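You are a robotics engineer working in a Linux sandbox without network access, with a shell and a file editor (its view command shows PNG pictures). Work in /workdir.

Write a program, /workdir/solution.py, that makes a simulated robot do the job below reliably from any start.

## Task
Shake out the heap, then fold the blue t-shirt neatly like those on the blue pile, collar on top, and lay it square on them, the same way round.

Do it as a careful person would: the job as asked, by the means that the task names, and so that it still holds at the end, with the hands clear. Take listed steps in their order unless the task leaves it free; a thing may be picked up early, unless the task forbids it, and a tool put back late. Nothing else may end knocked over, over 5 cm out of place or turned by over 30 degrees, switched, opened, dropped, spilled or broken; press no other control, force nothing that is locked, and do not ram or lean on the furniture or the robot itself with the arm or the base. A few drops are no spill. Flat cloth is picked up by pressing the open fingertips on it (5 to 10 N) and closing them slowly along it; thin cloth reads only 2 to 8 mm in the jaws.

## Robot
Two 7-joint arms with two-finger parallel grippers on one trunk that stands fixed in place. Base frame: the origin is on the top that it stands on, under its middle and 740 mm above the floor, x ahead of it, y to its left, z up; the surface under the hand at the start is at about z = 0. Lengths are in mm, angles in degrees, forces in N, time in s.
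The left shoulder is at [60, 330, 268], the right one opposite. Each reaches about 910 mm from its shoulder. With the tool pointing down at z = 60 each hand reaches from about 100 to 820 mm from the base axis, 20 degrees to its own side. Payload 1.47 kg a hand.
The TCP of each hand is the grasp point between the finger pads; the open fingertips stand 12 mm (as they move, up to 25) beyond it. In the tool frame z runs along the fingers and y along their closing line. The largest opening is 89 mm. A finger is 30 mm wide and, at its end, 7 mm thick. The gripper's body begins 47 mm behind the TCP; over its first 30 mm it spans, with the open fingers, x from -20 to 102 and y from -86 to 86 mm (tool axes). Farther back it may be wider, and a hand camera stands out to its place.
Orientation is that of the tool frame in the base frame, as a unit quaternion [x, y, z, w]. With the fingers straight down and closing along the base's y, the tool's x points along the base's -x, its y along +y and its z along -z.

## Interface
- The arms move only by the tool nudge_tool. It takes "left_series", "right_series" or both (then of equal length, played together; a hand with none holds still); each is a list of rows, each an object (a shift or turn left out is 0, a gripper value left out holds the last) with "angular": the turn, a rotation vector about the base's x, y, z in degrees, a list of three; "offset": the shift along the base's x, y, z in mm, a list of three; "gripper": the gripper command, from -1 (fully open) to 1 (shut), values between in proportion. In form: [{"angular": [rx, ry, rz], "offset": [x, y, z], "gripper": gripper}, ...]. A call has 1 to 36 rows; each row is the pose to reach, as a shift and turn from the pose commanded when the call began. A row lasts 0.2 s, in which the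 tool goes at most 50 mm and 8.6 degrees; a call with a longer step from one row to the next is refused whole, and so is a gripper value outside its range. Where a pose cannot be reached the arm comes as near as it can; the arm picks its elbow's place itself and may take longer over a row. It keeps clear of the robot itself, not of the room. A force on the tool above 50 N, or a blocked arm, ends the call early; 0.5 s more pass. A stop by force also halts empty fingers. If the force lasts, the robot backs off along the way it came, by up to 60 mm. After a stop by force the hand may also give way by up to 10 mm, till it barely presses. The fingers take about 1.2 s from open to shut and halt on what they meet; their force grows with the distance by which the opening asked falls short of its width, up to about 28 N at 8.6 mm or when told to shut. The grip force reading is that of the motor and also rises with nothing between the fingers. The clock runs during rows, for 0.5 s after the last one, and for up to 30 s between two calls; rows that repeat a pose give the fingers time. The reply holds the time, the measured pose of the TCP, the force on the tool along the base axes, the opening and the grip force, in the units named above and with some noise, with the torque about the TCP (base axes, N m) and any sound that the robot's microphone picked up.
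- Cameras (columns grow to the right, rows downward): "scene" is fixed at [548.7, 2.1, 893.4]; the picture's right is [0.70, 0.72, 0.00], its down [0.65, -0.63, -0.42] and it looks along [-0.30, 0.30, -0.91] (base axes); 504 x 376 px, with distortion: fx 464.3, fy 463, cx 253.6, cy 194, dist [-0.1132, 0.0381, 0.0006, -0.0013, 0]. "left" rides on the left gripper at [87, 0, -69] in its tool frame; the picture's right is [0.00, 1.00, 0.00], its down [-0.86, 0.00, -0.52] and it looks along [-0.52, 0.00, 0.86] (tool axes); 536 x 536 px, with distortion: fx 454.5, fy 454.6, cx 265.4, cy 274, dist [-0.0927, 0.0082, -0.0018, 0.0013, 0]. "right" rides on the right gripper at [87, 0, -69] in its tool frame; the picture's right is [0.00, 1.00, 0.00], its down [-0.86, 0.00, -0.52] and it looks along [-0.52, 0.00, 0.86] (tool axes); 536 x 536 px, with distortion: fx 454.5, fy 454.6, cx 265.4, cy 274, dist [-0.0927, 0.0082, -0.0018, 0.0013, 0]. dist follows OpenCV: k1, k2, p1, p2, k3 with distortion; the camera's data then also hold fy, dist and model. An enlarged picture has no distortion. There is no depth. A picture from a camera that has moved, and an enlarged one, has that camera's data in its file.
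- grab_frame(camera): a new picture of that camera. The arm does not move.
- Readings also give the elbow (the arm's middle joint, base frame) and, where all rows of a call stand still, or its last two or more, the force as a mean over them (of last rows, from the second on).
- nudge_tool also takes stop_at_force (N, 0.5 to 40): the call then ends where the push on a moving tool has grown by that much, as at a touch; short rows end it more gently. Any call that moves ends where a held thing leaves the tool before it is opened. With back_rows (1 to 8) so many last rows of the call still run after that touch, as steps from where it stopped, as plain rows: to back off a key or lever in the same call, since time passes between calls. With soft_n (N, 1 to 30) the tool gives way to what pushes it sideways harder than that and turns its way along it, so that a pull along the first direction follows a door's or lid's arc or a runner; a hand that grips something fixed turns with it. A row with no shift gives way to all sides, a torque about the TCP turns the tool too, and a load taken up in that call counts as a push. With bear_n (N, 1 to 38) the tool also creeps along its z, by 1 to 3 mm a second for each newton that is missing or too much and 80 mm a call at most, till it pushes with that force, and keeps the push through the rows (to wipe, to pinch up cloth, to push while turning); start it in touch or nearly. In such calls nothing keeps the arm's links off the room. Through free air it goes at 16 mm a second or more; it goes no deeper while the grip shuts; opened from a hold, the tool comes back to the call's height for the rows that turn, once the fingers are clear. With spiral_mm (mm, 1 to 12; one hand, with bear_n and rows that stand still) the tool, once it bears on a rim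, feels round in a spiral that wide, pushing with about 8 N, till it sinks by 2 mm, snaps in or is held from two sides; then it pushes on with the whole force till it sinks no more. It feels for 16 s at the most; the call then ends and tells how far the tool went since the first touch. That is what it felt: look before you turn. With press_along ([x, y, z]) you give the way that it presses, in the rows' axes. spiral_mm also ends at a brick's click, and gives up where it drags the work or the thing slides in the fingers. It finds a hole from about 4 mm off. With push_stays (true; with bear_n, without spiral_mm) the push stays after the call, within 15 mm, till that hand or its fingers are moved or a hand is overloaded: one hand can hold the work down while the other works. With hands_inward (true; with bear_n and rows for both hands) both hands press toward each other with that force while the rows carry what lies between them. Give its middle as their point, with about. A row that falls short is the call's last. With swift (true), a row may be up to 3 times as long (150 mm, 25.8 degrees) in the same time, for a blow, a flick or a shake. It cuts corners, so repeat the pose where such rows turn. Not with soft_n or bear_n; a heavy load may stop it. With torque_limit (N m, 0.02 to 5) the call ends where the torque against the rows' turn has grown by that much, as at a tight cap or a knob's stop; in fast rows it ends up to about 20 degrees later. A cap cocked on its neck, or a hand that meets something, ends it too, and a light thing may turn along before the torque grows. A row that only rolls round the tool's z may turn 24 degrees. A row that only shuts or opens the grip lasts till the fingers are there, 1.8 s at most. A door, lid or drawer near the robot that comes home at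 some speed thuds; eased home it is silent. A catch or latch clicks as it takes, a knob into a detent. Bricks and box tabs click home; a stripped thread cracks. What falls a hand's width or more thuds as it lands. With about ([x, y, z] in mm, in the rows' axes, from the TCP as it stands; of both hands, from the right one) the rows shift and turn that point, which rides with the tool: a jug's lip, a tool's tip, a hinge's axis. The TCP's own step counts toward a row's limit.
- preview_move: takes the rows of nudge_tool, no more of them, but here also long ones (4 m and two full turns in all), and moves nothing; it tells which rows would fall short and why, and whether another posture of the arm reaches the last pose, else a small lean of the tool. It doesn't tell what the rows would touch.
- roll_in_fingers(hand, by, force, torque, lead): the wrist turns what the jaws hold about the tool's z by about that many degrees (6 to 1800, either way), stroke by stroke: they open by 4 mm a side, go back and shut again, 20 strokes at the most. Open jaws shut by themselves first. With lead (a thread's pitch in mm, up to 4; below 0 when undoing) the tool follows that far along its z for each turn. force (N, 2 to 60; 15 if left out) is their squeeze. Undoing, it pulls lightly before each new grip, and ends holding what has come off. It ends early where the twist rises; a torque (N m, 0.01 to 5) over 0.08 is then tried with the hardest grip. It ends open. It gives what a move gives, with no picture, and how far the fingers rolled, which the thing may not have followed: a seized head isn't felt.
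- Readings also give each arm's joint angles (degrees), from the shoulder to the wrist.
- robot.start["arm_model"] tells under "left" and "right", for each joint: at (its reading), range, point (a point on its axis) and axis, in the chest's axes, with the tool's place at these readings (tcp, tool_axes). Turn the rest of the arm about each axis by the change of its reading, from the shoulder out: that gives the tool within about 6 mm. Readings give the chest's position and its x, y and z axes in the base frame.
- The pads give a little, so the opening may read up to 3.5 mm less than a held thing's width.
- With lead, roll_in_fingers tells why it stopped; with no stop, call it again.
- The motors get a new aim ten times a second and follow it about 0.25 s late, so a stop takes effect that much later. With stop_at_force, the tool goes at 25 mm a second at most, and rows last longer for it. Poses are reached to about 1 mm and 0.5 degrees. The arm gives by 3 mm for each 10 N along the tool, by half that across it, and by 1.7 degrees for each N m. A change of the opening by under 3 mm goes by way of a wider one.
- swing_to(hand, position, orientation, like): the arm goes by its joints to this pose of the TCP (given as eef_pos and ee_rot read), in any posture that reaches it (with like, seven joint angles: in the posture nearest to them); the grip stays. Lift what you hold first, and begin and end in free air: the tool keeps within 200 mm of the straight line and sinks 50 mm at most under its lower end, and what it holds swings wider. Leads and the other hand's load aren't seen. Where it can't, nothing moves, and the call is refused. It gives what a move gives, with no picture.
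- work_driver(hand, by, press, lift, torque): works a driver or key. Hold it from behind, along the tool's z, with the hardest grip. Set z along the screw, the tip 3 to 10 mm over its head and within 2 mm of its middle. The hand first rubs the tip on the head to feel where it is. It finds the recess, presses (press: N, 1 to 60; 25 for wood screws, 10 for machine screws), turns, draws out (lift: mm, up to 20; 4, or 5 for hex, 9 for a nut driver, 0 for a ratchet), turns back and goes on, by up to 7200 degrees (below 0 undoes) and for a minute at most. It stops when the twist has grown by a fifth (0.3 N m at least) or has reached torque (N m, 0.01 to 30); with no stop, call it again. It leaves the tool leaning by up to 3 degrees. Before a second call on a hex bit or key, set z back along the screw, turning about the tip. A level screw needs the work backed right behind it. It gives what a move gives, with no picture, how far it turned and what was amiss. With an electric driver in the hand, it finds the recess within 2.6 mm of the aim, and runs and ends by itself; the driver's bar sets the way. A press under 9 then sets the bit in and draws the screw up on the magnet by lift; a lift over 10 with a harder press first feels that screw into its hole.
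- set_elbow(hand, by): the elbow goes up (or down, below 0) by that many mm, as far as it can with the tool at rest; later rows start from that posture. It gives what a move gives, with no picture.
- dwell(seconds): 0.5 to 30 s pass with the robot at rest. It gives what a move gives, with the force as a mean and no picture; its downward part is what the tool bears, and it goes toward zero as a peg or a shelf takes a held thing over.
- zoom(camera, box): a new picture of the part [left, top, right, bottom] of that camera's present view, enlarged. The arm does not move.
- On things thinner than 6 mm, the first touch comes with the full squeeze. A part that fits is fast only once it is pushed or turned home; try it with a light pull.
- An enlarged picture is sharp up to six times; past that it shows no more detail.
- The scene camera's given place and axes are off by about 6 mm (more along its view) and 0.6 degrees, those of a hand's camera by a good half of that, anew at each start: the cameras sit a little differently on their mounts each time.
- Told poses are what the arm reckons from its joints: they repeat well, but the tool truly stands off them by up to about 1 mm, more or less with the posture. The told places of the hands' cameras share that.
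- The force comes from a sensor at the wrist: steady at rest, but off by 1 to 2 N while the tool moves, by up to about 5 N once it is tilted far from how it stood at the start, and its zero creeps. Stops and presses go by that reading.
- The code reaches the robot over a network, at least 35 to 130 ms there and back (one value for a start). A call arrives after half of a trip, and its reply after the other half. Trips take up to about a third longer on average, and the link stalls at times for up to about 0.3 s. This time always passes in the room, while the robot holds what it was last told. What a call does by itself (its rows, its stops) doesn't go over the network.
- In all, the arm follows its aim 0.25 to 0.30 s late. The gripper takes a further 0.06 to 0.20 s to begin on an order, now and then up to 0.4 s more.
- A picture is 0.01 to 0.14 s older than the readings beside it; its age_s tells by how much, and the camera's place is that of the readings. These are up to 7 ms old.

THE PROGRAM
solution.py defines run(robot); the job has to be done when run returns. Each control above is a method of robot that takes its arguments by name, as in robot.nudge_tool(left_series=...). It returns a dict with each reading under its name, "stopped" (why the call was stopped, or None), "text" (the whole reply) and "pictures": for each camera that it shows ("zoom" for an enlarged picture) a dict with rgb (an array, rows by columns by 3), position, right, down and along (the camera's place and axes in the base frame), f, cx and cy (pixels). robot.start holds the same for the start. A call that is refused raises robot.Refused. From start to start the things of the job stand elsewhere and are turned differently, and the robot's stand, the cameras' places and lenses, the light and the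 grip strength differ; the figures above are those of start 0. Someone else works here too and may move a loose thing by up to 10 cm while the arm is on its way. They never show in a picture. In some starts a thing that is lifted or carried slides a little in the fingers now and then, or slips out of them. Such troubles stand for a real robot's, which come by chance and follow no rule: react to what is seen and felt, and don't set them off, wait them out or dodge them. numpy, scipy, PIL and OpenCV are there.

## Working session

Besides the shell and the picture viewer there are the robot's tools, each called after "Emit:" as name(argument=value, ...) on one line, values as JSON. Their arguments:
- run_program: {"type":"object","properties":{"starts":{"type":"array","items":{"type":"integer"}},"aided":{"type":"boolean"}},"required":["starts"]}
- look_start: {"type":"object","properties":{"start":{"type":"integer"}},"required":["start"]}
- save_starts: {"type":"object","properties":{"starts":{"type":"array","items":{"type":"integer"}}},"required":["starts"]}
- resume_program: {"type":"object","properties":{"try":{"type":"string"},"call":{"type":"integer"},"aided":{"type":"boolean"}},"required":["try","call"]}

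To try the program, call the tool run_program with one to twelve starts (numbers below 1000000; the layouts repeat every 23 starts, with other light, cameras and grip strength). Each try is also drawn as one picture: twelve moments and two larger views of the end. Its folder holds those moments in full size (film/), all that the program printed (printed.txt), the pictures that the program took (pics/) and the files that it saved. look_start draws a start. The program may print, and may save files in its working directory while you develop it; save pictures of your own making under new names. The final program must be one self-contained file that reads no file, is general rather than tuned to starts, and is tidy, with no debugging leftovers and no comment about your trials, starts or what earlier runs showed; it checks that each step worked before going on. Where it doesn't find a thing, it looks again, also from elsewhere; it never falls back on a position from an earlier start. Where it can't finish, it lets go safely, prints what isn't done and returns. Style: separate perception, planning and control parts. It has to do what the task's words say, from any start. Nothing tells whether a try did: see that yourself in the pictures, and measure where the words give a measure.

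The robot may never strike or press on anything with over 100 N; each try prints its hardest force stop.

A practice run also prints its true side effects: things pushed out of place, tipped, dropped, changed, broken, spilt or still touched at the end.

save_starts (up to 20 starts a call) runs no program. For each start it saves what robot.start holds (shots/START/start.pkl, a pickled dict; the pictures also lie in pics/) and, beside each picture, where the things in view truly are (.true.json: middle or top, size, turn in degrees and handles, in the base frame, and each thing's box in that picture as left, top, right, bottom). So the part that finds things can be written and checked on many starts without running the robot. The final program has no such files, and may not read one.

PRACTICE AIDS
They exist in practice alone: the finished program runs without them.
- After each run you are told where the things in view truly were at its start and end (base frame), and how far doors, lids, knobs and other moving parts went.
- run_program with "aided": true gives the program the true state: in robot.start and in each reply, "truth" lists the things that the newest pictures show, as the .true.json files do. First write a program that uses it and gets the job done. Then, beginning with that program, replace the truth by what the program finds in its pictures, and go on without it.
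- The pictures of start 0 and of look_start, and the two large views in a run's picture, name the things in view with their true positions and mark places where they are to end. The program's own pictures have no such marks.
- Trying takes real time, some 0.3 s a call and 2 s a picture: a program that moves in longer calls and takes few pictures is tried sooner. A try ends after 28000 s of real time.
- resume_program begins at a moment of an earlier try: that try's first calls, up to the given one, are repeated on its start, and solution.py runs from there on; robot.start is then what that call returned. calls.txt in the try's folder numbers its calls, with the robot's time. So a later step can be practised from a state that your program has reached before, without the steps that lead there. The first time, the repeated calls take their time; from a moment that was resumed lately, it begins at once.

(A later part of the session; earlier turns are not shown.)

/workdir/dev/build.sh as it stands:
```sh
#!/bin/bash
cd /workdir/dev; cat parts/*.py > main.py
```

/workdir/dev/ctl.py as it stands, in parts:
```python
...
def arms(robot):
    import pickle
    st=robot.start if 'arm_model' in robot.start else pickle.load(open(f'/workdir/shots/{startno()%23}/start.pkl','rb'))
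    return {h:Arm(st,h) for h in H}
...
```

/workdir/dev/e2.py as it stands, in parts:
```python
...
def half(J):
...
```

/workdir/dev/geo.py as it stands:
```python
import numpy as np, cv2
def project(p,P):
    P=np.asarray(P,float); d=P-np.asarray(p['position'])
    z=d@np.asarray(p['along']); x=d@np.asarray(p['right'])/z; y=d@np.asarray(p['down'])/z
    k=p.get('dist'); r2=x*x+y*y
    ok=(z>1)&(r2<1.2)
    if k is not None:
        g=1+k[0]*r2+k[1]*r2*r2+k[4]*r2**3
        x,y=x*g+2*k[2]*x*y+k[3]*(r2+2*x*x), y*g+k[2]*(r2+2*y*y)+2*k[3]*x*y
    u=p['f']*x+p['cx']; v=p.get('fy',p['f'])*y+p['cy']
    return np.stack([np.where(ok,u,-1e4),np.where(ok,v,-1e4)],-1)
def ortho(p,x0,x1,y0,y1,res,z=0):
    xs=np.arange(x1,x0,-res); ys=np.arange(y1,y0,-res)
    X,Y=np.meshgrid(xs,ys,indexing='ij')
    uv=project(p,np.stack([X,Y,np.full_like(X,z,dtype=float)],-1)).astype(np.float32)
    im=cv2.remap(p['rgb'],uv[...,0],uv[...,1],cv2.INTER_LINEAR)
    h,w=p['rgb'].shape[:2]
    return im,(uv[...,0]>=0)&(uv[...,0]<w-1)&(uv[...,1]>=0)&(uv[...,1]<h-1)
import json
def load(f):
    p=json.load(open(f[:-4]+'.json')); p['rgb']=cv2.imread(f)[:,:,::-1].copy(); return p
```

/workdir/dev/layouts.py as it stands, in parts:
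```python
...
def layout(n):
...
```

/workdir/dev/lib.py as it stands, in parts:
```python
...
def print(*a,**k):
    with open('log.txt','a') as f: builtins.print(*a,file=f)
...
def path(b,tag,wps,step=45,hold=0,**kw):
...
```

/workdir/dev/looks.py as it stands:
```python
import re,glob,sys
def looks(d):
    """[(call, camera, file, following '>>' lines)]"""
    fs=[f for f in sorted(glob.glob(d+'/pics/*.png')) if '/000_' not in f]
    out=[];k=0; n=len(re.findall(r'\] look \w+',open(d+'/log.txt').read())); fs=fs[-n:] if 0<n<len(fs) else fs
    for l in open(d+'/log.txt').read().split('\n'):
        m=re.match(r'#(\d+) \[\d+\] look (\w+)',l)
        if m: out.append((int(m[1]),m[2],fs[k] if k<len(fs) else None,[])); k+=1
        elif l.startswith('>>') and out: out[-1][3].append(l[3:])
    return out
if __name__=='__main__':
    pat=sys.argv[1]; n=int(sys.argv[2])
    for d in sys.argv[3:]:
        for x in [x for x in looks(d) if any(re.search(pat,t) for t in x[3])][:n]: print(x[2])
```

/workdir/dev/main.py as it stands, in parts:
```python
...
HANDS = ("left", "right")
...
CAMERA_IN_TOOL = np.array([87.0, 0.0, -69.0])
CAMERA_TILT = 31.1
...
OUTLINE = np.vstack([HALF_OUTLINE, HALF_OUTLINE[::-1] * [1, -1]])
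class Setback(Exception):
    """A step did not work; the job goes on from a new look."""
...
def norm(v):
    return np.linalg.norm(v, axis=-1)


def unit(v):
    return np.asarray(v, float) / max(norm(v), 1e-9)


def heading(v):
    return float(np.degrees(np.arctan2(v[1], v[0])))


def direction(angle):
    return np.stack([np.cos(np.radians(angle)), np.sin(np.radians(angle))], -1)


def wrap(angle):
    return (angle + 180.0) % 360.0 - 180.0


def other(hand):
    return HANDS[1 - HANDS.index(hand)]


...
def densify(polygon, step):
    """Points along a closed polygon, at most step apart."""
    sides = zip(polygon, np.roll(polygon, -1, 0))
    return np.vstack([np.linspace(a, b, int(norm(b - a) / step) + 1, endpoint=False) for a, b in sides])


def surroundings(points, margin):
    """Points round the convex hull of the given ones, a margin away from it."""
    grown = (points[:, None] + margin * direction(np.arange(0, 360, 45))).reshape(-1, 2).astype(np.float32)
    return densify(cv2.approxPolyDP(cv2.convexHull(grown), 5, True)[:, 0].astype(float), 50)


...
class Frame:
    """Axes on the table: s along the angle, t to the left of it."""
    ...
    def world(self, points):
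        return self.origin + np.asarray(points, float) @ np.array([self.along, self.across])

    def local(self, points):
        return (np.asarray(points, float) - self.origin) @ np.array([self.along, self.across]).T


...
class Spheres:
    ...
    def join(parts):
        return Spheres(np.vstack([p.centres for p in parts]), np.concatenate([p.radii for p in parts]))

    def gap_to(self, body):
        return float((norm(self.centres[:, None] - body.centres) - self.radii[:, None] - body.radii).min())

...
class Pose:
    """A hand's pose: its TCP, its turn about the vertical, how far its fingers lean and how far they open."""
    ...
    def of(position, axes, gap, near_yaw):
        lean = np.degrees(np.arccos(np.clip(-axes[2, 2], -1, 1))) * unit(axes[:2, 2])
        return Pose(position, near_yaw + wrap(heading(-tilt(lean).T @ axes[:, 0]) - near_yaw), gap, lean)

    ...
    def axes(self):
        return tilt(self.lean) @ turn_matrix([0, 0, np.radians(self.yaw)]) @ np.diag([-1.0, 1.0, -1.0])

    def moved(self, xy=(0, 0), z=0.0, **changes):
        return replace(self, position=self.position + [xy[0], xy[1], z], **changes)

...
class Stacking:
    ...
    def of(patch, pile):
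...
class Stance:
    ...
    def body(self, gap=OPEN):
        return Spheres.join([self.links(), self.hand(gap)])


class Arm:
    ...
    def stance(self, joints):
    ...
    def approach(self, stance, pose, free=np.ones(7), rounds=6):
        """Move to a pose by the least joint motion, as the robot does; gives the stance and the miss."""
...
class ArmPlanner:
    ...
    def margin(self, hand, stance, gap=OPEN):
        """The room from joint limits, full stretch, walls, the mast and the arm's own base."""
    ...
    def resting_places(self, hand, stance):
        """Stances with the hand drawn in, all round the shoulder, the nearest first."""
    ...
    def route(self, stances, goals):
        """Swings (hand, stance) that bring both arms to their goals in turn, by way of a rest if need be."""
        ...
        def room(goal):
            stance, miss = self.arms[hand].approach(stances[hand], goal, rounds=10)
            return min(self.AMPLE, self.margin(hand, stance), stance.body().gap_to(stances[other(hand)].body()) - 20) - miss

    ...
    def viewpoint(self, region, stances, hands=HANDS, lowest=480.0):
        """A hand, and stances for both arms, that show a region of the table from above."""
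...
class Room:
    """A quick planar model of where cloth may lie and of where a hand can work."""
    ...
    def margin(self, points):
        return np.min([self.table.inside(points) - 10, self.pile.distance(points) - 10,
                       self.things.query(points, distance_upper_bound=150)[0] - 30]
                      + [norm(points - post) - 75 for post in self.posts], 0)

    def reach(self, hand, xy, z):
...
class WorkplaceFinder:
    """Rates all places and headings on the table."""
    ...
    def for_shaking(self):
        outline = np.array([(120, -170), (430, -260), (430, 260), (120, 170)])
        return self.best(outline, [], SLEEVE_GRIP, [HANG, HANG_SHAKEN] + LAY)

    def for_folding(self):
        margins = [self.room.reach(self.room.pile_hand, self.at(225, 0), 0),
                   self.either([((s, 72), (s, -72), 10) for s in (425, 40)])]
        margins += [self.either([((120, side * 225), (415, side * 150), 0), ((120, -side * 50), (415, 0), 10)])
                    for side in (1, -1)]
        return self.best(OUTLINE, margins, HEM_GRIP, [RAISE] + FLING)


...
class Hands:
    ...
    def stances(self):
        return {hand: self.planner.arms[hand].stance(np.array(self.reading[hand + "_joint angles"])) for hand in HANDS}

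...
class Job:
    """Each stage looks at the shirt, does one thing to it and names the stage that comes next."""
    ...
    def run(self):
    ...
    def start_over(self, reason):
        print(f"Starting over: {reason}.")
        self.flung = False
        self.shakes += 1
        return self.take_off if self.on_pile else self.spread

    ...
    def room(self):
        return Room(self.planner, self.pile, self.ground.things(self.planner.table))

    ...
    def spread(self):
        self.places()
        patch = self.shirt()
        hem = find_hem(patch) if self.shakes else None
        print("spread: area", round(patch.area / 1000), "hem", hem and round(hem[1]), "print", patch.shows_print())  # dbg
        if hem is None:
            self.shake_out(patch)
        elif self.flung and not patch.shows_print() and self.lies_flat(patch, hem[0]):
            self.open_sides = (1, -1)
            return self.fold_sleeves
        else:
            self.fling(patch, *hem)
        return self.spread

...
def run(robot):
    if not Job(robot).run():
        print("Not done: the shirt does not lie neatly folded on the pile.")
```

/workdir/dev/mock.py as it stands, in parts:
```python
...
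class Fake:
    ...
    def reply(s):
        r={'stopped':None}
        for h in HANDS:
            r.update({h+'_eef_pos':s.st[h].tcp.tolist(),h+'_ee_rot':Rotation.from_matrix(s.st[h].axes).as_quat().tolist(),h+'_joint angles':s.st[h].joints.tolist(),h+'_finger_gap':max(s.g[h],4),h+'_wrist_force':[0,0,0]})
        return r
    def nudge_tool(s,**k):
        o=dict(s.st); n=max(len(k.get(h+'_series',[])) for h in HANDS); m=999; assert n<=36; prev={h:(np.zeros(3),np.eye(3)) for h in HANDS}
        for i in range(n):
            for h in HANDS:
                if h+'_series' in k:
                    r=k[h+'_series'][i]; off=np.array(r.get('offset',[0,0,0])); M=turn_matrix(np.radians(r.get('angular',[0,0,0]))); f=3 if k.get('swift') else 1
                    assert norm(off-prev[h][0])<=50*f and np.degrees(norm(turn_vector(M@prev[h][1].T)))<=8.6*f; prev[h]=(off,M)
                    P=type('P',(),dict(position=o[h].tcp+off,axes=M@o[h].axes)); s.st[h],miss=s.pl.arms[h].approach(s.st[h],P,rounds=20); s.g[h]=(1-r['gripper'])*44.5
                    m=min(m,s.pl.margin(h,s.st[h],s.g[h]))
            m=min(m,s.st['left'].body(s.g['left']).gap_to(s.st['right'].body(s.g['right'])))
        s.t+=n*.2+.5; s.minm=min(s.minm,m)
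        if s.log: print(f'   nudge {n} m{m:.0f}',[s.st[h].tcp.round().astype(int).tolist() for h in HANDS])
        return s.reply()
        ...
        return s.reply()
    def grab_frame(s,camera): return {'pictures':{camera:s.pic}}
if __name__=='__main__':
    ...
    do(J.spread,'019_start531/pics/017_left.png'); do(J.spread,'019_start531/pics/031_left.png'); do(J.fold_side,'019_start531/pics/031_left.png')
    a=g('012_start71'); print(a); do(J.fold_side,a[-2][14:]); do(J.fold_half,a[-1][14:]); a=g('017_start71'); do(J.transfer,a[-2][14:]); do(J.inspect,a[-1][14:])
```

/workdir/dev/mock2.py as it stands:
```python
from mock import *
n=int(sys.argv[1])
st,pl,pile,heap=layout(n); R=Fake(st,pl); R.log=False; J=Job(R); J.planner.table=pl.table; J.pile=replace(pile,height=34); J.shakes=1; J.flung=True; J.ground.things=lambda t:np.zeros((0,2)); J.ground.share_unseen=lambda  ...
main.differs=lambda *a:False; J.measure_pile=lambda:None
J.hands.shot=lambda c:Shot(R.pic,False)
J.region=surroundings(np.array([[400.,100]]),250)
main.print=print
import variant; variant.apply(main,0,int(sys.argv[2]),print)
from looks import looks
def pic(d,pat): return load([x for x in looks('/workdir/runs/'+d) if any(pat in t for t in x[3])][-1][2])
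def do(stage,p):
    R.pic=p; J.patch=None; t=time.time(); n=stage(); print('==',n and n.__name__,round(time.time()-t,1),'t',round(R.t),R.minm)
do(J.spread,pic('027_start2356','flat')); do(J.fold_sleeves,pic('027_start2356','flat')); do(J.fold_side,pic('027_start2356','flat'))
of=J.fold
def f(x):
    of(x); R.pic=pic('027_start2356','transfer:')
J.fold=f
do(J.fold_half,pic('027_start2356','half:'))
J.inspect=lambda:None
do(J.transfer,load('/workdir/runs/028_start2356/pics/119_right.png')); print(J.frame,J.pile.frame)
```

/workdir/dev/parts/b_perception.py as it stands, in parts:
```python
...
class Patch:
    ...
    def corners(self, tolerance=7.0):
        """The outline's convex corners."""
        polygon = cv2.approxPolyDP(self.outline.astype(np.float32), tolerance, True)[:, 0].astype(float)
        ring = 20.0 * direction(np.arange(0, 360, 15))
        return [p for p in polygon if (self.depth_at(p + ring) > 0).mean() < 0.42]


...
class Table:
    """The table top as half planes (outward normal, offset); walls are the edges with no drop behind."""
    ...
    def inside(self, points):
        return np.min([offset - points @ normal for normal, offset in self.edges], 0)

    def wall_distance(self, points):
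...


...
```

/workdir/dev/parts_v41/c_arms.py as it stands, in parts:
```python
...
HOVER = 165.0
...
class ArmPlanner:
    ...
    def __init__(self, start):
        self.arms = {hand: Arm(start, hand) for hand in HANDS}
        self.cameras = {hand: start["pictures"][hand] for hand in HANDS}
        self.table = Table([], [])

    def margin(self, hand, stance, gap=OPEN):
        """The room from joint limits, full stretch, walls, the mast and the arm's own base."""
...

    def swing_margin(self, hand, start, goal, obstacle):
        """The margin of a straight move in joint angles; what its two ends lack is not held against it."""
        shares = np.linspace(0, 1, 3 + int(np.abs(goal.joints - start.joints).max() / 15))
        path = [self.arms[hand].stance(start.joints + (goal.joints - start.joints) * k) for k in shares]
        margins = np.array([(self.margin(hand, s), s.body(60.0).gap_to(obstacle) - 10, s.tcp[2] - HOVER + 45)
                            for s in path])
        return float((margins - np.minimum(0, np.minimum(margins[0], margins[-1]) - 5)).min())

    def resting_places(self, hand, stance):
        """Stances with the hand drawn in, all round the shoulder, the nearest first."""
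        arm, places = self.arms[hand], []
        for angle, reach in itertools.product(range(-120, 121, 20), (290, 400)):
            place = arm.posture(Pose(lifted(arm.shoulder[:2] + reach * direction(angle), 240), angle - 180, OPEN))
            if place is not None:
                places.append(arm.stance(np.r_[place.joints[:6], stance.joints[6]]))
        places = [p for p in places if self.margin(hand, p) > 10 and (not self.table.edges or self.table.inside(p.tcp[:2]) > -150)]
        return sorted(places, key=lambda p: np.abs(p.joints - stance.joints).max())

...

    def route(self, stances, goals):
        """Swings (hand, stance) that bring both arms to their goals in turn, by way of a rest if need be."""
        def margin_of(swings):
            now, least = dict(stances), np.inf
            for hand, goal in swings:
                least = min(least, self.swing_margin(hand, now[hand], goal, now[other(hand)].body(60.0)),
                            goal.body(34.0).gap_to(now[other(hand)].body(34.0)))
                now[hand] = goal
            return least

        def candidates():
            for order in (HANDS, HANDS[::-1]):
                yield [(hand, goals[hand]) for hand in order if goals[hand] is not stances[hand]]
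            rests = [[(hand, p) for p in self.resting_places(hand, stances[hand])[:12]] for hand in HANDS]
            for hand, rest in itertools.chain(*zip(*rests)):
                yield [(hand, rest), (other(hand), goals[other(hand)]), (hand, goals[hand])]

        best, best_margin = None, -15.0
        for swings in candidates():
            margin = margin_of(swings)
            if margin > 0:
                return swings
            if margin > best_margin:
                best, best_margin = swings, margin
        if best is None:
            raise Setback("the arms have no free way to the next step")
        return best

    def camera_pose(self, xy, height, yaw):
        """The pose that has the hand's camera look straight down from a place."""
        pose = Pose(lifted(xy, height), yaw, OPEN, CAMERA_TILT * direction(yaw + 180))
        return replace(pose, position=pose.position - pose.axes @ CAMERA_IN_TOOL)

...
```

```bash
cd /workdir/dev; cat layouts.py; cat ../runs/034_start2372/log.txt | head -40; ls ../shots | head -40; cat ../shots/3/pics/*scene.true.json | head -c 2500
```

```text
import sys,glob,time,json,pickle; sys.path.insert(0,'/workdir/dev')
from main import *
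def layout(n):
    st=pickle.load(open(f'/workdir/shots/{n}/start.pkl','rb')); tr=[]
    for f in glob.glob(f'/workdir/shots/{n}/pics/*.true.json'): tr+=json.load(open(f))['things']
    top=[t for t in tr if t['name'].startswith('folded') and t['centre'][2]>25][0]; heap=[t for t in tr if t['name']=='blue t-shirt'][0]
    a=top['yaw']-90; c=np.array(top['centre'][:2]); pile=Box(Frame(c-108*direction(a),a),216,178,42)
    if n==3: E=[(45,462),(-135,342),(135,900),(-45,852)]; W=[1]
    elif n==5: E=[(0,750),(180,48),(90,756),(-90,714)]; W=[0]
    else: E=[(45,c@direction(45)+200),(-135,600),(135,246),(-45,550)]; W=[3]
    E=[(direction(a),o) for a,o in E]
    pl=ArmPlanner(st); pl.table=Table(E,[E[i] for i in W])
    return st,pl,pile,heap
def aw(p): return np.round([p@direction(45),550-p@direction(-45)]).astype(int).tolist()
if __name__=='__main__':
    for n in range(23):
        st,pl,pile,heap=layout(n); t=time.time(); W=WorkplaceFinder(Room(pl,pile,np.zeros((0,2)))); a=W.for_shaking(); b=W.for_folding()
        print(n,round(time.time()-t,1),'sep',round(norm(np.array(st['left_eef_pos'])-st['right_eef_pos'])),'pile',aw(pile.centre),'|',' | '.join(f"{aw(w.frame.origin) if n not in(3,5) else w.frame.origin.round()} {wrap(w.frame.angle):.0f} m{w.margin:.0f}" for w in a+b))
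   T {'centre': [366.0, -375.0, 36.0], 'corners': [[470.0, -333.0, 9.0], [251.0, -353.0, 5.0], [257.0, -407.0, 17.0], [485.0, -389.0, 6.0]], 'top_z': 125.0, 'own_corners': [[415.0, -313.0, 2.0], [379.0, -377.0, 2.0], [264.0, -357.0, 1.0], [466.0, -382.0, 1.0]], 'lies_open': 0.2, 'neck': [306.0, -433.0, 5.0]}
   P ([623.0, -217.0, 31.0], 125.0)
#1 [1] look scene
#2 [2] look left
#3 [3] look right
#4 [5] t=3.5 swing   l[461, -29, 310] g88.7 F0 r[341, -522, 376] g88.7 F0 l dq2 [40, 12, 1, 88, 0, 79, -17] 
#5 [7] look left
#6 [9] t=6.7 swing   l[461, -29, 309] g88.7 F0 r[341, -522, 376] g88.7 F0 l dq4 [42, 11, 0, 89, 0, 79, 101] 
#7 [10] look left
#8 [12] t=9.9 swing   l[461, -29, 309] g88.7 F0 r[341, -522, 376] g88.7 F0 r dq2 [-56, -27, 16, 117, 7, 89, 17] 
#9 [13] look right
#10 [15] t=13.1 swing   l[461, -29, 309] g88.7 F0 r[341, -522, 376] g88.7 F0 r dq4 [-51, -26, 12, 117, 5, 88, -100] 
#11 [17] look right
>> table [(44, 468), (-136, 336), (134, 576), (-47, 846)] 1
#12 [22] t=16.7 swing   l[366, 73, 239] g88.7 F0 r[341, -521, 376] g88.7 F0 l dq1 [40, -13, -1, 129, 0, 64, 101] 
#13 [24] t=20.5 swing   l[365, 73, 239] g88.7 F0 r[587, -199, 376] g88.7 F0 r dq4 [16, -6, 3, 109, -22, 53, 48] 
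#14 [25] look right
#15 [27] t=21.9 nudge 3  l[365, 73, 240] g88.7 F0 r[696, -236, 376] g88.7 F1 
#16 [28] look right
>> pile [ 626. -222.] 34.8 218 178 34
>> places 156 [([595.0, -202.0], np.float64(195.0), 8), ([94.0, -405.0], np.float64(22.5), -5), ([245.0, -277.0], np.float64(52.5), -22)] [0.0, 0.0]
>> Setback: the arms have no free way to the next step
>> Setback: the arms have no free way to the next step
>> Setback: the arms have no free way to the next step
>> Setback: the arms have no free way to the next step
>> Setback: the arms have no free way to the next step
>> Setback: the arms have no free way to the next step
>> Setback: the arms have no free way to the next step
>> Setback: the arms have no free way to the next step
>> Setback: the arms have no free way to the next step
>> Setback: the arms have no free way to the next step
>> Setback: the arms have no free way to the next step
>> Not done: the shirt does not lie neatly folded on the pile.
0
1
10
11
12
13
14
15
16
17
18
19
2
20
21
22
3
4
5
6
7
8
9
{"time_s": 0.0, "things": [{"name": "blue t-shirt", "centre": [367.0, -375.0, 36.0], "corners": [[471.0, -332.0, 9.0], [252.0, -352.0, 5.0], [258.0, -406.0, 17.0], [486.0, -388.0, 6.0]], "top_z": 125.0, "own_corners": [[416.0, -312.0, 2.0], [380.0, -376.0, 2.0], [265.0, -356.0, 1.0], [466.0, -382.0, 1.0]], "lies_open": 0.2, "neck": [307.0, -432.0, 5.0], "box": [186, 204, 282, 324]}, {"name": "folded blue t-shirt", "centre": [624.0, -216.0, 31.0], "size": [189.0, 229.0, 21.0], "yaw": 125.0, "tilt": 0, "foot_top_z": [21.0, 42.0], "box": [304, 281, 445, 395]}, {"name": "folded blue t-shirt", "centre": [615.0, -221.0, 10.0], "size": [189.0, 229.0, 21.0], "yaw": 122.0, "tilt": 0, "foot_top_z": [-2.0, 22.0], "box": [299, 284, 348, 395]}]}
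```

```bash
cd /workdir/dev; grep -n -B12 -A8 "no free way" ../runs/035_start2398/log.txt | head -70; time python3 mock2.py 10 0 | tail -30
```

```text
148-#111 [1556] look left
149-#112 [1561] t=201.1 nudge 4  l[251, 175, 32] g43.5 F1 r[436, -192, 240] g88.7 F0 
150-#113 [1579] t=203.5 nudge 9 ['bear_n'] l[252, 174, 25] g0.0 F5 r[436, -192, 240] g88.7 F0 
151->> pinch {'left': 0.0}
152-#114 [1588] t=204.8 nudge 3  l[251, 175, 55] g44.1 F0 r[436, -192, 240] g88.7 F0 
153-#115 [1593] t=205.6 nudge 1  l[257, 170, 31] g43.5 F1 r[436, -192, 240] g88.7 F0 
154-#116 [1614] t=208.0 nudge 9 ['bear_n'] l[257, 169, 26] g2.9 F5 r[436, -192, 240] g88.7 F0 
155->> pinch {'left': 2.9}
156-#117 [1668] t=215.8 nudge 36  l[569, 415, 75] g2.5 F1 r[436, -192, 240] g88.7 F0 
157-#118 [1705] t=220.6 nudge 21  l[240, 609, 101] g2.5 F1 r[436, -192, 240] g88.7 F0 
158-#119 [1719] t=222.7 nudge 3 ['stop_at_force'] l[224, 628, 77] g2.5 F1 r[436, -192, 240] g88.7 F0 
159-#120 [1731] t=225.1 nudge 5  l[224, 628, 167] g34.4 F1 r[436, -192, 240] g88.7 F0 
160:>> Setback: the arms have no free way to the next step
161:>> Setback: the arms have no free way to the next step
162:>> Setback: the arms have no free way to the next step
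163:>> Setback: the arms have no free way to the next step
164:>> Setback: the arms have no free way to the next step
165->> Not done: the shirt does not lie neatly folded on the pile.
places 0 [([243.0, 275.0], np.float64(322.5), 23), ([566.0, -25.0], np.float64(157.5), 1), ([223.0, 237.0], np.float64(315.0), 8)] [0, 0]
spread: area 141 hem 314 print False
  flat? length 439 misfit 3.2 Frame(origin=array([239.16131677, 241.19951396]), angle=np.float64(-50.61925919050532))
== fold_sleeves 2.8 t 6 999
side: misfit 3.1 Frame(origin=array([237.77538979, 239.17524871]), angle=np.float64(-50.1174750436478))
sleeves [[118.0, -222.0]]
  plan ('left',) (180,) 26
pinch {'left': 4}
== fold_sleeves 0.4 t 18 25.8902602458476
side: misfit 3.2 Frame(origin=array([239.12146677, 241.26654212]), angle=np.float64(-50.63477854288601))
  plan ('left', 'right') (0, 180) 30
pinch {'left': 4, 'right': 4}
== fold_side 0.6 t 35 12.41199182998588
half: strip 444 179 out 4 [(60, 89, 92), (130, 90, 89), (200, 90, 89), (300, 88, 89), (400, 86, 89)]
  plan ('left', 'right') (0, 0) 17
pinch {'left': 4, 'right': 4}
== transfer 0.8 t 55 12.41199182998588
transfer: bundle 221 188 out 4 emblem [125.  -5.] 6316
  plan ('left',) (0,) 62
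pinch {'left': 4}
== <lambda> 1.8 t 83 12.41199182998588
Frame(origin=array([239.12146677, 241.26654212]), angle=np.float64(-50.63477854288601)) Frame(origin=array([433.68869844, 385.97689599]), angle=-224.0)
real	0m7.926s
user	0m7.143s
sys	0m0.498s
```

View /workdir/shots/3/pics/000_scene.png

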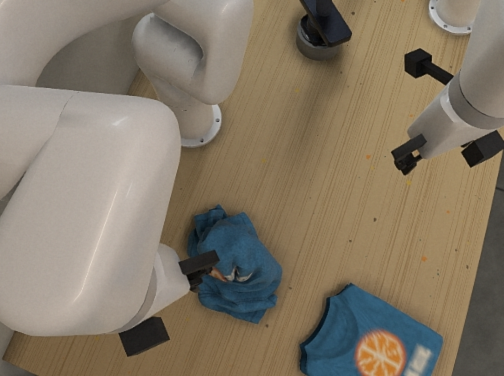

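```bash
cd /workdir/dev; cat drawlay.py; ls ../runs/034_start2372 ../runs/034_start2372/film ../runs/034_start2372/pics; ls -d ../runs/*_start{3,26,49,72,2303,2326,2349,2372,2395,2418} 2>/dev/null
```

```text
from layouts import *
import pickle
ims=[]; out={}
for n in range(23):
    st,pl,pile,heap=layout(n); W=WorkplaceFinder(Room(pl,pile,np.zeros((0,2)))); b=W.for_folding()[0]
    out[n]=b
    im=np.full((400,400,3),255,np.uint8); P=lambda p:(int(200-(p[1]-80)*0.28),int(200-(p[0]-280)*0.28))
    g=np.stack(np.meshgrid(np.arange(400),np.arange(400)),-1); xy=np.stack([280+(200-g[...,1])/.28,80+(200-g[...,0])/.28],-1)
    im[pl.table.inside(xy)>0]=(200,220,235); im[pl.table.wall_distance(xy)<0]=(120,120,120)
    poly=lambda q,c:cv2.polylines(im,[np.array([P(p) for p in q])],True,c,1,cv2.LINE_AA)
    poly(pile.corners(),(255,0,0)); cv2.circle(im,P(pile.frame.origin),4,(255,0,0),-1); poly(b.outline,(0,128,0))
    poly(Box(Frame(b.frame.at(220,0),b.frame.angle),220,176).corners(),(0,0,255))
    for h in HANDS: cv2.circle(im,P(pl.arms[h].shoulder),18,(0,0,0),1)
    cv2.putText(im,f'{n} {wrap(pile.frame.angle):.0f} {wrap(b.frame.angle):.0f}',(3,16),0,.6,(0,0,0),1,cv2.LINE_AA); ims.append(im)
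    print(n,pile.frame.origin.round(),round(wrap(pile.frame.angle)),b.frame.origin.round(),wrap(b.frame.angle),'neck in pile frame',pile.frame.local(b.frame.origin).round(),'fold',pile.frame.local(b.frame.at(220,0)).round())
ims.append(ims[0]*0)
cv2.imwrite('/workdir/view/a.png',cv2.resize(np.vstack([np.hstack(ims[i:i+6]) for i in range(0,24,6)]),None,fx=.75,fy=.75,interpolation=cv2.INTER_AREA))
../runs/034_start2372:
calls.txt
film
film.png
log.txt
main_used.py
pics
printed.txt
solution.py

../runs/034_start2372/film:
00_0s.png
01_0s.png
02_0s.png
03_0s.png
04_7s.png
05_7s.png
06_13s.png
07_13s.png
08_20s.png
09_20s.png
10_22s.png
11_22s.png

../runs/034_start2372/pics:
000_left.json
000_left.png
000_right.json
000_right.png
000_scene.json
000_scene.png
001_scene.json
001_scene.png
002_left.json
002_left.png
003_right.json
003_right.png
005_left.json
005_left.png
008_left.json
008_left.png
010_right.json
010_right.png
013_right.json
013_right.png
017_right.json
017_right.png
019_right.json
019_right.png
../runs/020_start2303
../runs/022_start2303
../runs/034_start2372
```

View /workdir/runs/034_start2372/film.png

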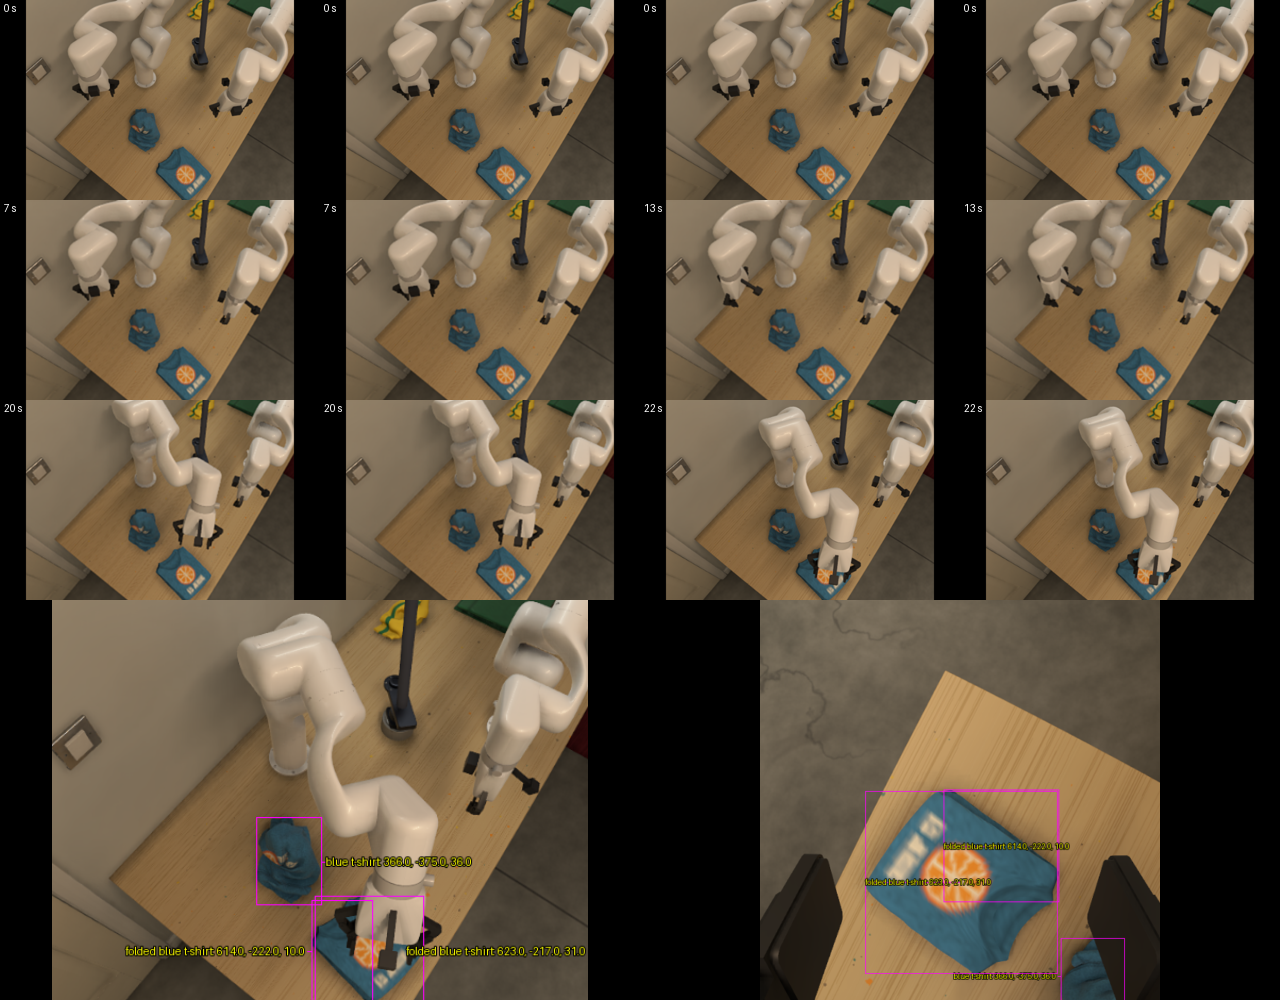

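```bash
cd /workdir/dev; sed -i 's/if n==3: E=\[(45,462),(-135,342),(135,900),(-45,852)\]; W=\[1\]/if n==3: E=[(44,468),(-136,336),(134,576),(-47,846)]; W=[1]/' layouts.py
cat > t_route.py <<'E'
from mock import *
st,pl,pile,heap=layout(3)
P=pl.arms
S={'left':P['left'].stance(np.array([40,-13,-1,129,0,64,101.])),'right':P['right'].stance(np.array([16,-6,3,109,-22,53,48.]))}
pose=Pose.of(S['right'].tcp,S['right'].axes,89,0); S['right'],m=P['right'].approach(S['right'],pose.moved((109,-37)),rounds=20)
print(S['right'].joints.round(),S['right'].tcp.round())
region=surroundings(np.array(heap['corners'])[:,:2],60)
h,g=pl.viewpoint(region,S); print(h,{k:(v.joints.round().tolist(),v.tcp.round().tolist(),round(pl.margin(k,v))) for k,v in g.items()}, g['left'].body(34).gap_to(g['right'].body(34)))
for hand in HANDS:
    for k in np.linspace(0,1,8):
        s=P[hand].stance(S[hand].joints+(g[hand].joints-S[hand].joints)*k); print(hand,s.tcp.round(),round(pl.margin(hand,s)),round(s.body(60).gap_to(S[other(hand)].body(60))),round(s.body(60).gap_to(g[other(hand)].body(60))))
    print([(p.tcp.round().tolist()) for p in pl.resting_places(hand,S[hand])])
try: print(pl.route(S,g))
except Setback as e: print(e)
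E
python3 t_route.py
```

```text
[ 13.  13.  -1.  87. -18.  53.  39.] [ 703. -243.  380.]
right {'right': ([-49.0, -59.0, 0.0, 126.0, 30.0, 100.0, -62.0], [273.0, -383.0, 476.0], 18), 'left': ([40.0, -13.0, -1.0, 129.0, 0.0, 64.0, 101.0], [373.0, 76.0, 238.0], 192)} 332.78461242187126
left [373.  76. 238.] 192 222 333
left [373.  76. 238.] 192 222 333
left [373.  76. 238.] 192 222 333
left [373.  76. 238.] 192 222 333
left [373.  76. 238.] 192 222 333
left [373.  76. 238.] 192 222 333
left [373.  76. 238.] 192 222 333
left [373.  76. 238.] 192 222 333
[[366.0, 73.0, 240.0], [436.0, 194.0, 240.0], [260.0, -16.0, 240.0], [282.0, 144.0, 240.0], [333.0, 231.0, 240.0], [205.0, 79.0, 240.0], [350.0, 330.0, 240.0], [460.0, 330.0, 240.0], [130.0, -64.0, 240.0], [111.0, 45.0, 240.0], [332.0, 429.0, 240.0], [282.0, 517.0, 240.0], [205.0, 581.0, 240.0], [110.0, 616.0, 240.0], [129.0, 724.0, 240.0], [10.0, 616.0, 240.0], [-9.0, 724.0, 240.0], [-85.0, 581.0, 240.0], [-140.0, 676.0, 240.0]]
right [ 703. -243.  380.] 92 222 222
right [ 647. -332.  415.] 55 286 286
right [ 578. -396.  441.] 13 339 339
right [ 503. -434.  461.] -17 378 378
right [ 430. -448.  474.] -32 396 396
right [ 364. -440.  480.] -30 389 389
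right [ 311. -417.  481.] -13 364 364
right [ 273. -383.  476.] 18 333 333
[]
the arms have no free way to the next step
```

```bash
cd /workdir/dev; cat ed.py; cat > /tmp/e.py <<'E'
import sys; sys.path.insert(0,'/workdir/dev')
from ed import sub
s=open('parts/c_arms.py').read()
a=s.index('    def swing_margin('); b=s.index('    def resting_places(')
s=s[:a]+'''    def swing_margin(self, hand, stances, obstacle):
        """The margin of straight moves in joint angles; what the first and last stance lack is not held against them."""
        legs = [np.linspace(a.joints, b.joints, 3 + int(np.abs(b.joints - a.joints).max() / 15))
                for a, b in zip(stances, stances[1:])]
        margins = np.array([(self.margin(hand, s), s.body(60.0).gap_to(obstacle) - 10, s.tcp[2] - HOVER + 45)
                            for s in map(self.arms[hand].stance, np.vstack(legs))])
        return float((margins - np.minimum(0, np.minimum(margins[0], margins[-1]) - 5)).min())

    def way(self, hand, start, goal, obstacle, tries):
        """The margin and the stances of a swing; where the straight one is tight, some detours are tried."""
        best = self.swing_margin(hand, [start, goal], obstacle), [goal]
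        for _ in range(tries):
            if best[0] > 0:
                break
            joints = start.joints + (goal.joints - start.joints) * self.dice.uniform(0, 1, 7)
            via = self.arms[hand].stance(joints + self.dice.normal(0, 1, 7) * [15, 15, 8, 15, 5, 10, 0])
            if self.margin(hand, via) > best[0] and via.tcp[2] > HOVER and via.axes[2, 2] < -0.5:
                best = max(best, (self.swing_margin(hand, [start, via, goal], obstacle), [via, goal]), key=lambda w: w[0])
        return best

'''+s[b:]
a=s.index('    def route('); b=s.index('    def camera_pose(')
s=s[:a]+'''    def route(self, stances, goals):
        """Swings (hand, stance) that bring both arms to their goals in turn, by way of a rest if need be."""
        def worked_out(legs, tries):
            now, least, swings = dict(stances), np.inf, []
            for hand, goal in legs:
                least = min(least, goal.body(34.0).gap_to(now[other(hand)].body(34.0)))
                if least < -15:
                    break
                margin, way = self.way(hand, now[hand], goal, now[other(hand)].body(60.0), tries)
                now[hand], least, swings = goal, min(least, margin), swings + [(hand, stance) for stance in way]
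            return least, swings

        def candidates():
            direct = [[(hand, goals[hand]) for hand in order if goals[hand] is not stances[hand]]
                      for order in (HANDS, HANDS[::-1])]
            yield from ((legs, tries) for tries in (0, 60) for legs in direct)
            rests = [[(hand, p) for p in self.resting_places(hand, stances[hand])[:12]] for hand in HANDS]
            for hand, rest in filter(None, itertools.chain(*itertools.zip_longest(*rests))):
                yield [(hand, rest), (other(hand), goals[other(hand)]), (hand, goals[hand])], 25

        best, best_margin = None, -15.0
        for legs, tries in candidates():
            margin, swings = worked_out(legs, tries)
            if margin > 0:
                return swings
            if margin > best_margin:
                best, best_margin = swings, margin
        if best is None:
            raise Setback("the arms have no free way to the next step")
        return best

'''+s[b:]
s=s.replace('''        self.table = Table([], [])
''','''        self.table = Table([], [])
        self.dice = np.random.default_rng(0)
''')
open('parts/c_arms.py','w').write(s)
E
python3 /tmp/e.py; ./build.sh; time python3 t_route.py | tail -1 | cut -c1-600; grep -n "^1[12][0-9]" ../runs/035_start2398/calls.txt | cut -c1-200 | tail -5; grep "table\|pile\|places" ../runs/035_start2398/log.txt; grep swing ../runs/035_start2398/log.txt | tail -4
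```

```text
def sub(f,a,b,n=1):
    f='/workdir/dev/parts/'+{'a':'a_head.py','b':'b_perception.py','c':'c_arms.py','d':'d_cloth.py','e':'e_control.py','f':'f_job.py'}[f]
    s=open(f).read(); assert s.count(a)>=1,(f,a[:80]); assert n==0 or s.count(a)==1,('many',a[:80]); open(f,'w').write(s.replace(a,b))
       [ 4.82075936e-01,  1.85530590e-01, -8.56260003e-01]])))]
116:116 208.0 s nudge_tool
117:117 215.8 s nudge_tool
118:118 220.6 s nudge_tool
119:119 222.7 s nudge_tool
120:120 225.1 s nudge_tool
>> table [(46, 750), (-135, 1500), (136, 246), (-44, 558)] 1
>> pile [359. 481.] 132.5 217 178 32
>> places 0 [([243.0, 275.0], np.float64(322.5), 23), ([586.0, -25.0], np.float64(157.5), 14), ([223.0, 237.0], np.float64(315.0), 14)] [0.0, 0.0]
>> pile [358. 481.] 132.6 217 178 32
>> Not done: the shirt does not lie neatly folded on the pile.
#103 [1541] t=188.6 swing   l[324, 463, 375] g88.7 F1 r[442, -43, 377] g21.7 F0 r dq1 [36, -22, 0, 127, 0, 44, 0] 
#106 [1545] t=192.7 swing   l[392, 57, 375] g88.7 F1 r[443, -43, 376] g88.7 F0 l dq0 [39, -32, 0, 134, 0, 47, 0] 
#107 [1547] t=194.1 swing   l[393, 57, 375] g88.7 F1 r[436, -193, 239] g88.7 F0 r dq0 [19, -13, 0, 129, 0, 64, 0] 
#110 [1554] t=199.6 swing   l[251, 174, 168] g43.5 F0 r[436, -192, 240] g88.7 F0 l dq3 [67, -49, -27, 162, -22, 64, 107] 
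real	0m1.259s
user	0m1.380s
sys	0m0.081s
```

```bash
cd /workdir/dev; cat > sim.py <<'E'
"""sim.py layouts... : whole job on the fake robot with drawn pictures and scripted cloth"""
from mock import *
import builtins,io,sys
WOOD,BLUE=(190,150,100),(45,95,135)
class World(Fake):
    def __init__(s,n,seed):
        st,pl,pile,heap=layout(n); super().__init__(st,pl); s.log=False; s.rng=np.random.default_rng(seed); s.pile=replace(pile,height=34); s.table=pl.table
        c=np.array(heap['corners'])[:,:2]; m=c.mean(0); a=heading(c[0]-c[1]); k=direction(np.arange(0,360,20))*[120,70]
        s.cloth=(Frame(m,a),k,None,8); s.out=[]; s.gap={h:4 for h in HANDS}
    def layer(s,fr,poly,emb):
        im=np.zeros((1000,1000,4),np.uint8); P=lambda p:np.round((fr.world(p)+[700,1000])/2*16).astype(np.int32)
        cv2.fillPoly(im,[P(poly)],BLUE+(255,),cv2.LINE_8,4)
        if emb is not None:
            e,sg=emb; cv2.fillPoly(im,[P(47*direction(np.arange(0,360,10))+[e,0])],(235,130,40,255),cv2.LINE_8,4)
            cv2.fillPoly(im,[P(np.array([(e+sg*58,-50),(e+sg*76,-50),(e+sg*76,50),(e+sg*58,50)]))],(215,215,210,255),cv2.LINE_8,4)
        return im
    def grab_frame(s,camera):
        pic=dict(s.start['pictures'][camera]); pic['dist']=np.zeros(5); pic['fy']=pic['f']
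        if camera!='scene':
            a=s.st[camera].axes; tip=np.radians(CAMERA_TILT)
            pic.update(position=s.st[camera].tcp+a@CAMERA_IN_TOOL,right=a[:,1],down=a@[-np.cos(tip),0,-np.sin(tip)],along=a@[-np.sin(tip),0,np.cos(tip)])
        h,w=pic['rgb'].shape[:2]; u,v=np.meshgrid(np.arange(w),np.arange(h)); pos=np.array(pic['position'],float)
        ray=np.array(pic['along'])+((u-pic['cx'])/pic['f'])[...,None]*np.array(pic['right'])+((v-pic['cy'])/pic['f'])[...,None]*np.array(pic['down'])
        at=lambda z:pos[:2]+ray[...,:2]*((z-pos[2])/np.minimum(ray[...,2],-1e-3))[...,None]
        xy=at(0); im=np.zeros((h,w,3),np.uint8); im[:]=(70,68,66); im[s.table.inside(xy)>0]=WOOD; im[s.table.wall_distance(xy)<0]=(180,178,172)
        p=s.pile; L=[(s.cloth[:3],s.cloth[3]),((p.frame,p.frame.local(p.corners()),(118,1)),p.height)]
        for args,z in sorted(L,key=lambda l:l[1]):
            q=((at(z)+[700,1000])/2).astype(np.float32); l=cv2.remap(s.layer(*args),q[...,0],q[...,1],cv2.INTER_NEAREST); im[l[...,3]>0]=l[l[...,3]>0,:3]
        pic['rgb']=im; return {'pictures':{camera:pic}}
    def dwell(s,seconds): return s.reply()
    def jitter(s,fr,d,a): return Frame(fr.origin+s.rng.normal(0,d,2),fr.angle+s.rng.normal(0,a))
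def rect(a,b,w): return np.array([(a,-w/2),(b,-w/2),(b,w/2),(a,w/2)],float)
def script(R,J):
    def after(name,f):
        o=getattr(J,name)
        def g(*a):
            n=len(R.rel); r=o(*a)
            if len(R.rel)>n and not R.done: f(*a); R.done=True
            return r
        setattr(J,name,g)
    R.rel=[]; R.done=False; orel=J.hands.release
    def rel(hands,*a): R.rel.append([R.st[h].tcp[:2] for h in hands]); R.done=False; orel(hands,*a)
    J.hands.release=rel
    def placeof(kind):
        m=np.mean(R.rel[-1],0); return min(J.workplaces[kind],key=lambda p:norm(p.frame.at(420,0)-m)).frame
    def shaken(*a):
        f=R.jitter(placeof('shake'),10,5); half=np.array([(0,50),(15,250),(90,200),(110,158),(330,152)]); R.cloth=(Frame(f.at(435,0),f.angle+180),np.vstack([half,half[::-1]*[1,-1]]),(110,1) if R.rng.random()<.5 else None,4)
    def flat(*a): R.cloth=(R.jitter(Frame(placeof('fold').at(-2,0),placeof('fold').angle),8,2.5),OUTLINE.astype(float),None,4); R.w=[250,250]
    def folded(*a):
        fr,poly,_,z=R.cloth; pts=fr.local(np.array(R.rel[-1]))
        if R.stage=='fold_half': R.cloth=(Frame(fr.at(445,0),fr.angle+180),rect(0,222,184),(124,1),8); return
        if R.stage=='fold_sleeves':
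            for p in pts: R.w[int(p[1]<0)]=162
        else: R.w[int(J.open_sides[0]<0)]=90
        p=densify(OUTLINE,8); R.cloth=(fr,np.c_[p[:,0],np.clip(p[:,1],-R.w[1],R.w[0])],None,4)
    def towed(b):
        if J.on_pile: R.cloth=(R.pile.frame,rect(-3,221,184),(121,1),52)
        else:
            h=[h for h in HANDS if norm(R.st[h].tcp[:2]-R.rel[-1][0])<5][0]; a=heading(R.st[h].axes[:2,1]); a=min((a,a+180),key=lambda x:abs(wrap(x-heading(R.rel[-1][0]-J.region.mean(0))))); R.cloth=(Frame(R.rel[-1][0]-208*direction(a),a),)+R.cloth[1:]
    def dragged(e): R.cloth=(Frame(R.rel[-1][0]-80*unit(R.rel[-1][0]-R.cloth[0].origin),heading(R.rel[-1][0]-R.cloth[0].origin)),)+R.cloth[1:]
    def off(): R.cloth=(Frame(R.rel[-1][0],R.rng.uniform(0,360)),direction(np.arange(0,360,20))*[120,70],None,8)
    for n,f in (('drag',dragged),('shake_out',shaken),('fling',flat),('fold',folded),('tow',towed)): after(n,f)
    om=J.measure_pile
    def mp(**k):
        if R.stage=='take_off' and not R.done: off(); R.done=True
        return om(**k)
    J.measure_pile=mp
    for n in ('survey','spread','fold_sleeves','fold_side','fold_half','transfer','inspect','take_off'):
        def w(n=n,o=getattr(J,n)):
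            R.stage=n; R.out.append(n.replace('fold_','')); R.trouble(R,J,n); return o()
        setattr(J,n,w)
def go(n,seed,verbose=False,trouble=lambda R,J,n:None,rounds=22):
    R=World(n,seed); R.trouble=trouble; J=Job(R); script(R,J); J.ROUNDS=rounds; t=time.time()
    def pr(*a):
        x=' '.join(map(str,a))
        if verbose: builtins.print(x)
        if x.startswith('  plan'): m=int(x.split()[-1]); R.out+=[f'[{m}]'] if -999<m<5 else []
        elif x.startswith(('Setback','Starting','Not')): R.out.append('<'+x[:60]+'>')
    main.print=pr; main.find_table=lambda shots:R.table
    ok=J.run(); builtins.print(f'L{n} s{seed}',ok,f'{time.time()-t:.0f}s t{R.t:.0f} min{R.minm:.0f}',' '.join(R.out),flush=True); return R,J
if __name__=='__main__':
    v='-v' in sys.argv; seed=int(sys.argv[1])
    for n in [int(x) for x in sys.argv[2:] if x!='-v'] or range(23): go(n,seed,v)
E
python3 sim.py 0 2 -v; python3 sim.py 0 3 -v
```

```text
table [(45, 833), (-135, 600), (135, 246), (-45, 550)] 1
pile [404. 491.] 135.4 219 180 34
places 0 [([223.0, 255.0], np.float64(322.5), 23), ([586.0, -5.0], np.float64(157.5), 10), ([223.0, 237.0], np.float64(315.0), 14)] [0.0, 0.0]
spread: area 27 hem None print False
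  plan ('left', 'right') (0, 0) 33
pinch {'left': 4, 'right': 4}
spread: area 115 hem 302 print True
  plan ('left', 'right') (0, 0) 20
pinch {'left': 4, 'right': 4}
spread: area 151 hem 320 print False
  flat? length 446 misfit 0.8 Frame(origin=array([216.51347849, 244.34994004]), angle=np.float64(-42.014108022816345))
side: misfit 0.8 Frame(origin=array([216.51037222, 244.35027714]), angle=np.float64(-42.0137324192616))
sleeves [[117.0, 221.0], [118.0, -223.0]]
  plan ('left', 'right') (0, 0) 18
pinch {'left': 4, 'right': 4}
side: misfit 0.9 Frame(origin=array([216.08575103, 243.79245171]), angle=np.float64(-41.93483261508095))
sleeves []
side: misfit 0.9 Frame(origin=array([216.08575103, 243.79245171]), angle=np.float64(-41.93483261508095))
  plan ('left', 'right') (0, 180) 3
pinch {'left': 4, 'right': 4}
side: misfit 0.7 Frame(origin=array([214.8867953 , 241.82577143]), angle=np.float64(-41.559440180570505))
  plan ('left', 'right') (180, 0) 39
pinch {'left': 4, 'right': 4}
half: strip 447 182 out 1 [(60, 91, 90), (130, 91, 90), (200, 91, 90), (300, 90, 91), (400, 90, 90)]
  plan ('left', 'right') (0, 0) 11
pinch {'left': 4, 'right': 4}
pile [404. 491.] 135.5 219 180 34
transfer: bundle 227 188 out 0 emblem [127.  -1.] 7520
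  plan ('left',) (0,) 72
pinch {'left': 4}
inspect: box 226 186 -0.5 s -3.0 5.0 t -4.0 3.0 emblem [123.  -1.] 7294 slack 1 skew -2
L2 s0 True 14s t170 min10 survey spread spread spread sleeves sleeves side [3] side half transfer inspect
table [(44, 468), (-136, 336), (134, 576), (-47, 846)] 1
pile [ 624. -216.] 34.8 219 179 34
places 0 [([586.0, -195.0], np.float64(202.5), 15), ([94.0, -405.0], np.float64(22.5), -3), ([245.0, -277.0], np.float64(52.5), -23)] [0.0, 0.0]
spread: area 27 hem None print False
  plan () () -999
  plan () () -999
  plan () () -999
  plan () () -999
  plan ('right',) (180,) 35
pinch {'right': 4}
Setback: the arms have no free way to the next step
Setback: the arms have no free way to the next step
Setback: the arms have no free way to the next step
Starting over: the last step failed three times.
Setback: the arms have no free way to the next step
Setback: the arms have no free way to the next step
Setback: the arms have no free way to the next step
Starting over: the last step failed three times.
Setback: the arms have no free way to the next step
Setback: the arms have no free way to the next step
Setback: the arms have no free way to the next step
Starting over: the last step failed three times.
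Setback: the arms have no free way to the next step
Setback: the arms have no free way to the next step
Setback: the arms have no free way to the next step
Starting over: the last step failed three times.
Setback: the arms have no free way to the next step
Setback: the arms have no free way to the next step
Setback: the arms have no free way to the next step
Starting over: the last step failed three times.
Setback: the arms have no free way to the next step
Setback: the arms have no free way to the next step
Setback: the arms have no free way to the next step
Starting over: the last step failed three times.
Setback: the arms have no free way to the next step
Setback: the arms have no free way to the next step
L3 s0 False 16s t30 min20 survey spread spread <Setback: the arms have no free way to the next step> spread <Setback: the arms have no free way to the next step> spread <Setback: the arms have no free way to the next step> <Starting over: the last step failed three times.> spread <Setback: the arms have no free way to the next step> spread <Setback: the arms have no free way to the next step> spread <Setback: the arms have no free way to the next step> <Starting over: the last step failed three times.> spread <Setback: the arms have no free way to the next step> spread <Setback: the arms have no free way to the next step> spread <Setback: the arms have no free way to the next step> <Starting over: the last step failed three times.> spread <Setback: the arms have no free way to the next step> spread <Setback: the arms have no free way to the next step> spread <Setback: the arms have no free way to the next step> <Starting over: the last step failed three times.> spread <Setback: the arms have no free way to the next step> spread <Setback: the arms have no free way to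 the next step> spread <Setback: the arms have no free way to the next step> <Starting over: the last step failed three times.> spread <Setback: the arms have no free way to the next step> spread <Setback: the arms have no free way to the next step> spread <Setback: the arms have no free way to the next step> <Starting over: the last step failed three times.> spread <Setback: the arms have no free way to the next step> spread <Setback: the arms have no free way to the next step>
```

```bash
cd /workdir/dev; cat > t_l3.py <<'E'
from sim import *
n=int(sys.argv[1]); st,pl,pile,heap=layout(n); room=Room(pl,pile,np.zeros((0,2))); W=WorkplaceFinder(room); a=W.for_shaking(); b=W.for_folding()
k=.6; im=np.full((900,900,3),255,np.uint8); P=lambda p:(int(450-(p[1]+50)*k),int(450-(p[0]-250)*k))
g=np.stack(np.meshgrid(np.arange(900),np.arange(900)),-1); xy=np.stack([250+(450-g[...,1])/k,-50+(450-g[...,0])/k],-1)
im[pl.table.inside(xy)>0]=(200,220,235); im[pl.table.wall_distance(xy)<0]=(120,120,120)
for h,c in zip(HANDS,((0,160,0),(0,0,200))):
    m=(room.reach(h,xy.reshape(-1,2),10)>0).reshape(900,900).astype(np.uint8); cv2.drawContours(im,cv2.findContours(m,cv2.RETR_LIST,cv2.CHAIN_APPROX_NONE)[0],-1,c,1)
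    cv2.circle(im,P(pl.arms[h].shoulder),int(65*k),c,-1)
cv2.circle(im,P(MAST.centres[0]),int(55*k),(0,0,0),-1)
poly=lambda q,c:cv2.polylines(im,[np.array([P(p) for p in q])],True,c,2,cv2.LINE_AA)
poly(pile.corners(),(255,0,0)); cv2.circle(im,P(pile.frame.origin),6,(255,0,0),-1); poly(np.array(heap['corners'])[:,:2],(200,100,0))
for w in a: poly(w.outline,(200,0,200))
for w in b: poly(w.outline,(0,0,0))
cv2.imwrite('/workdir/view/a.png',im)
E
python3 t_l3.py 3
```

```text
(no output)
```

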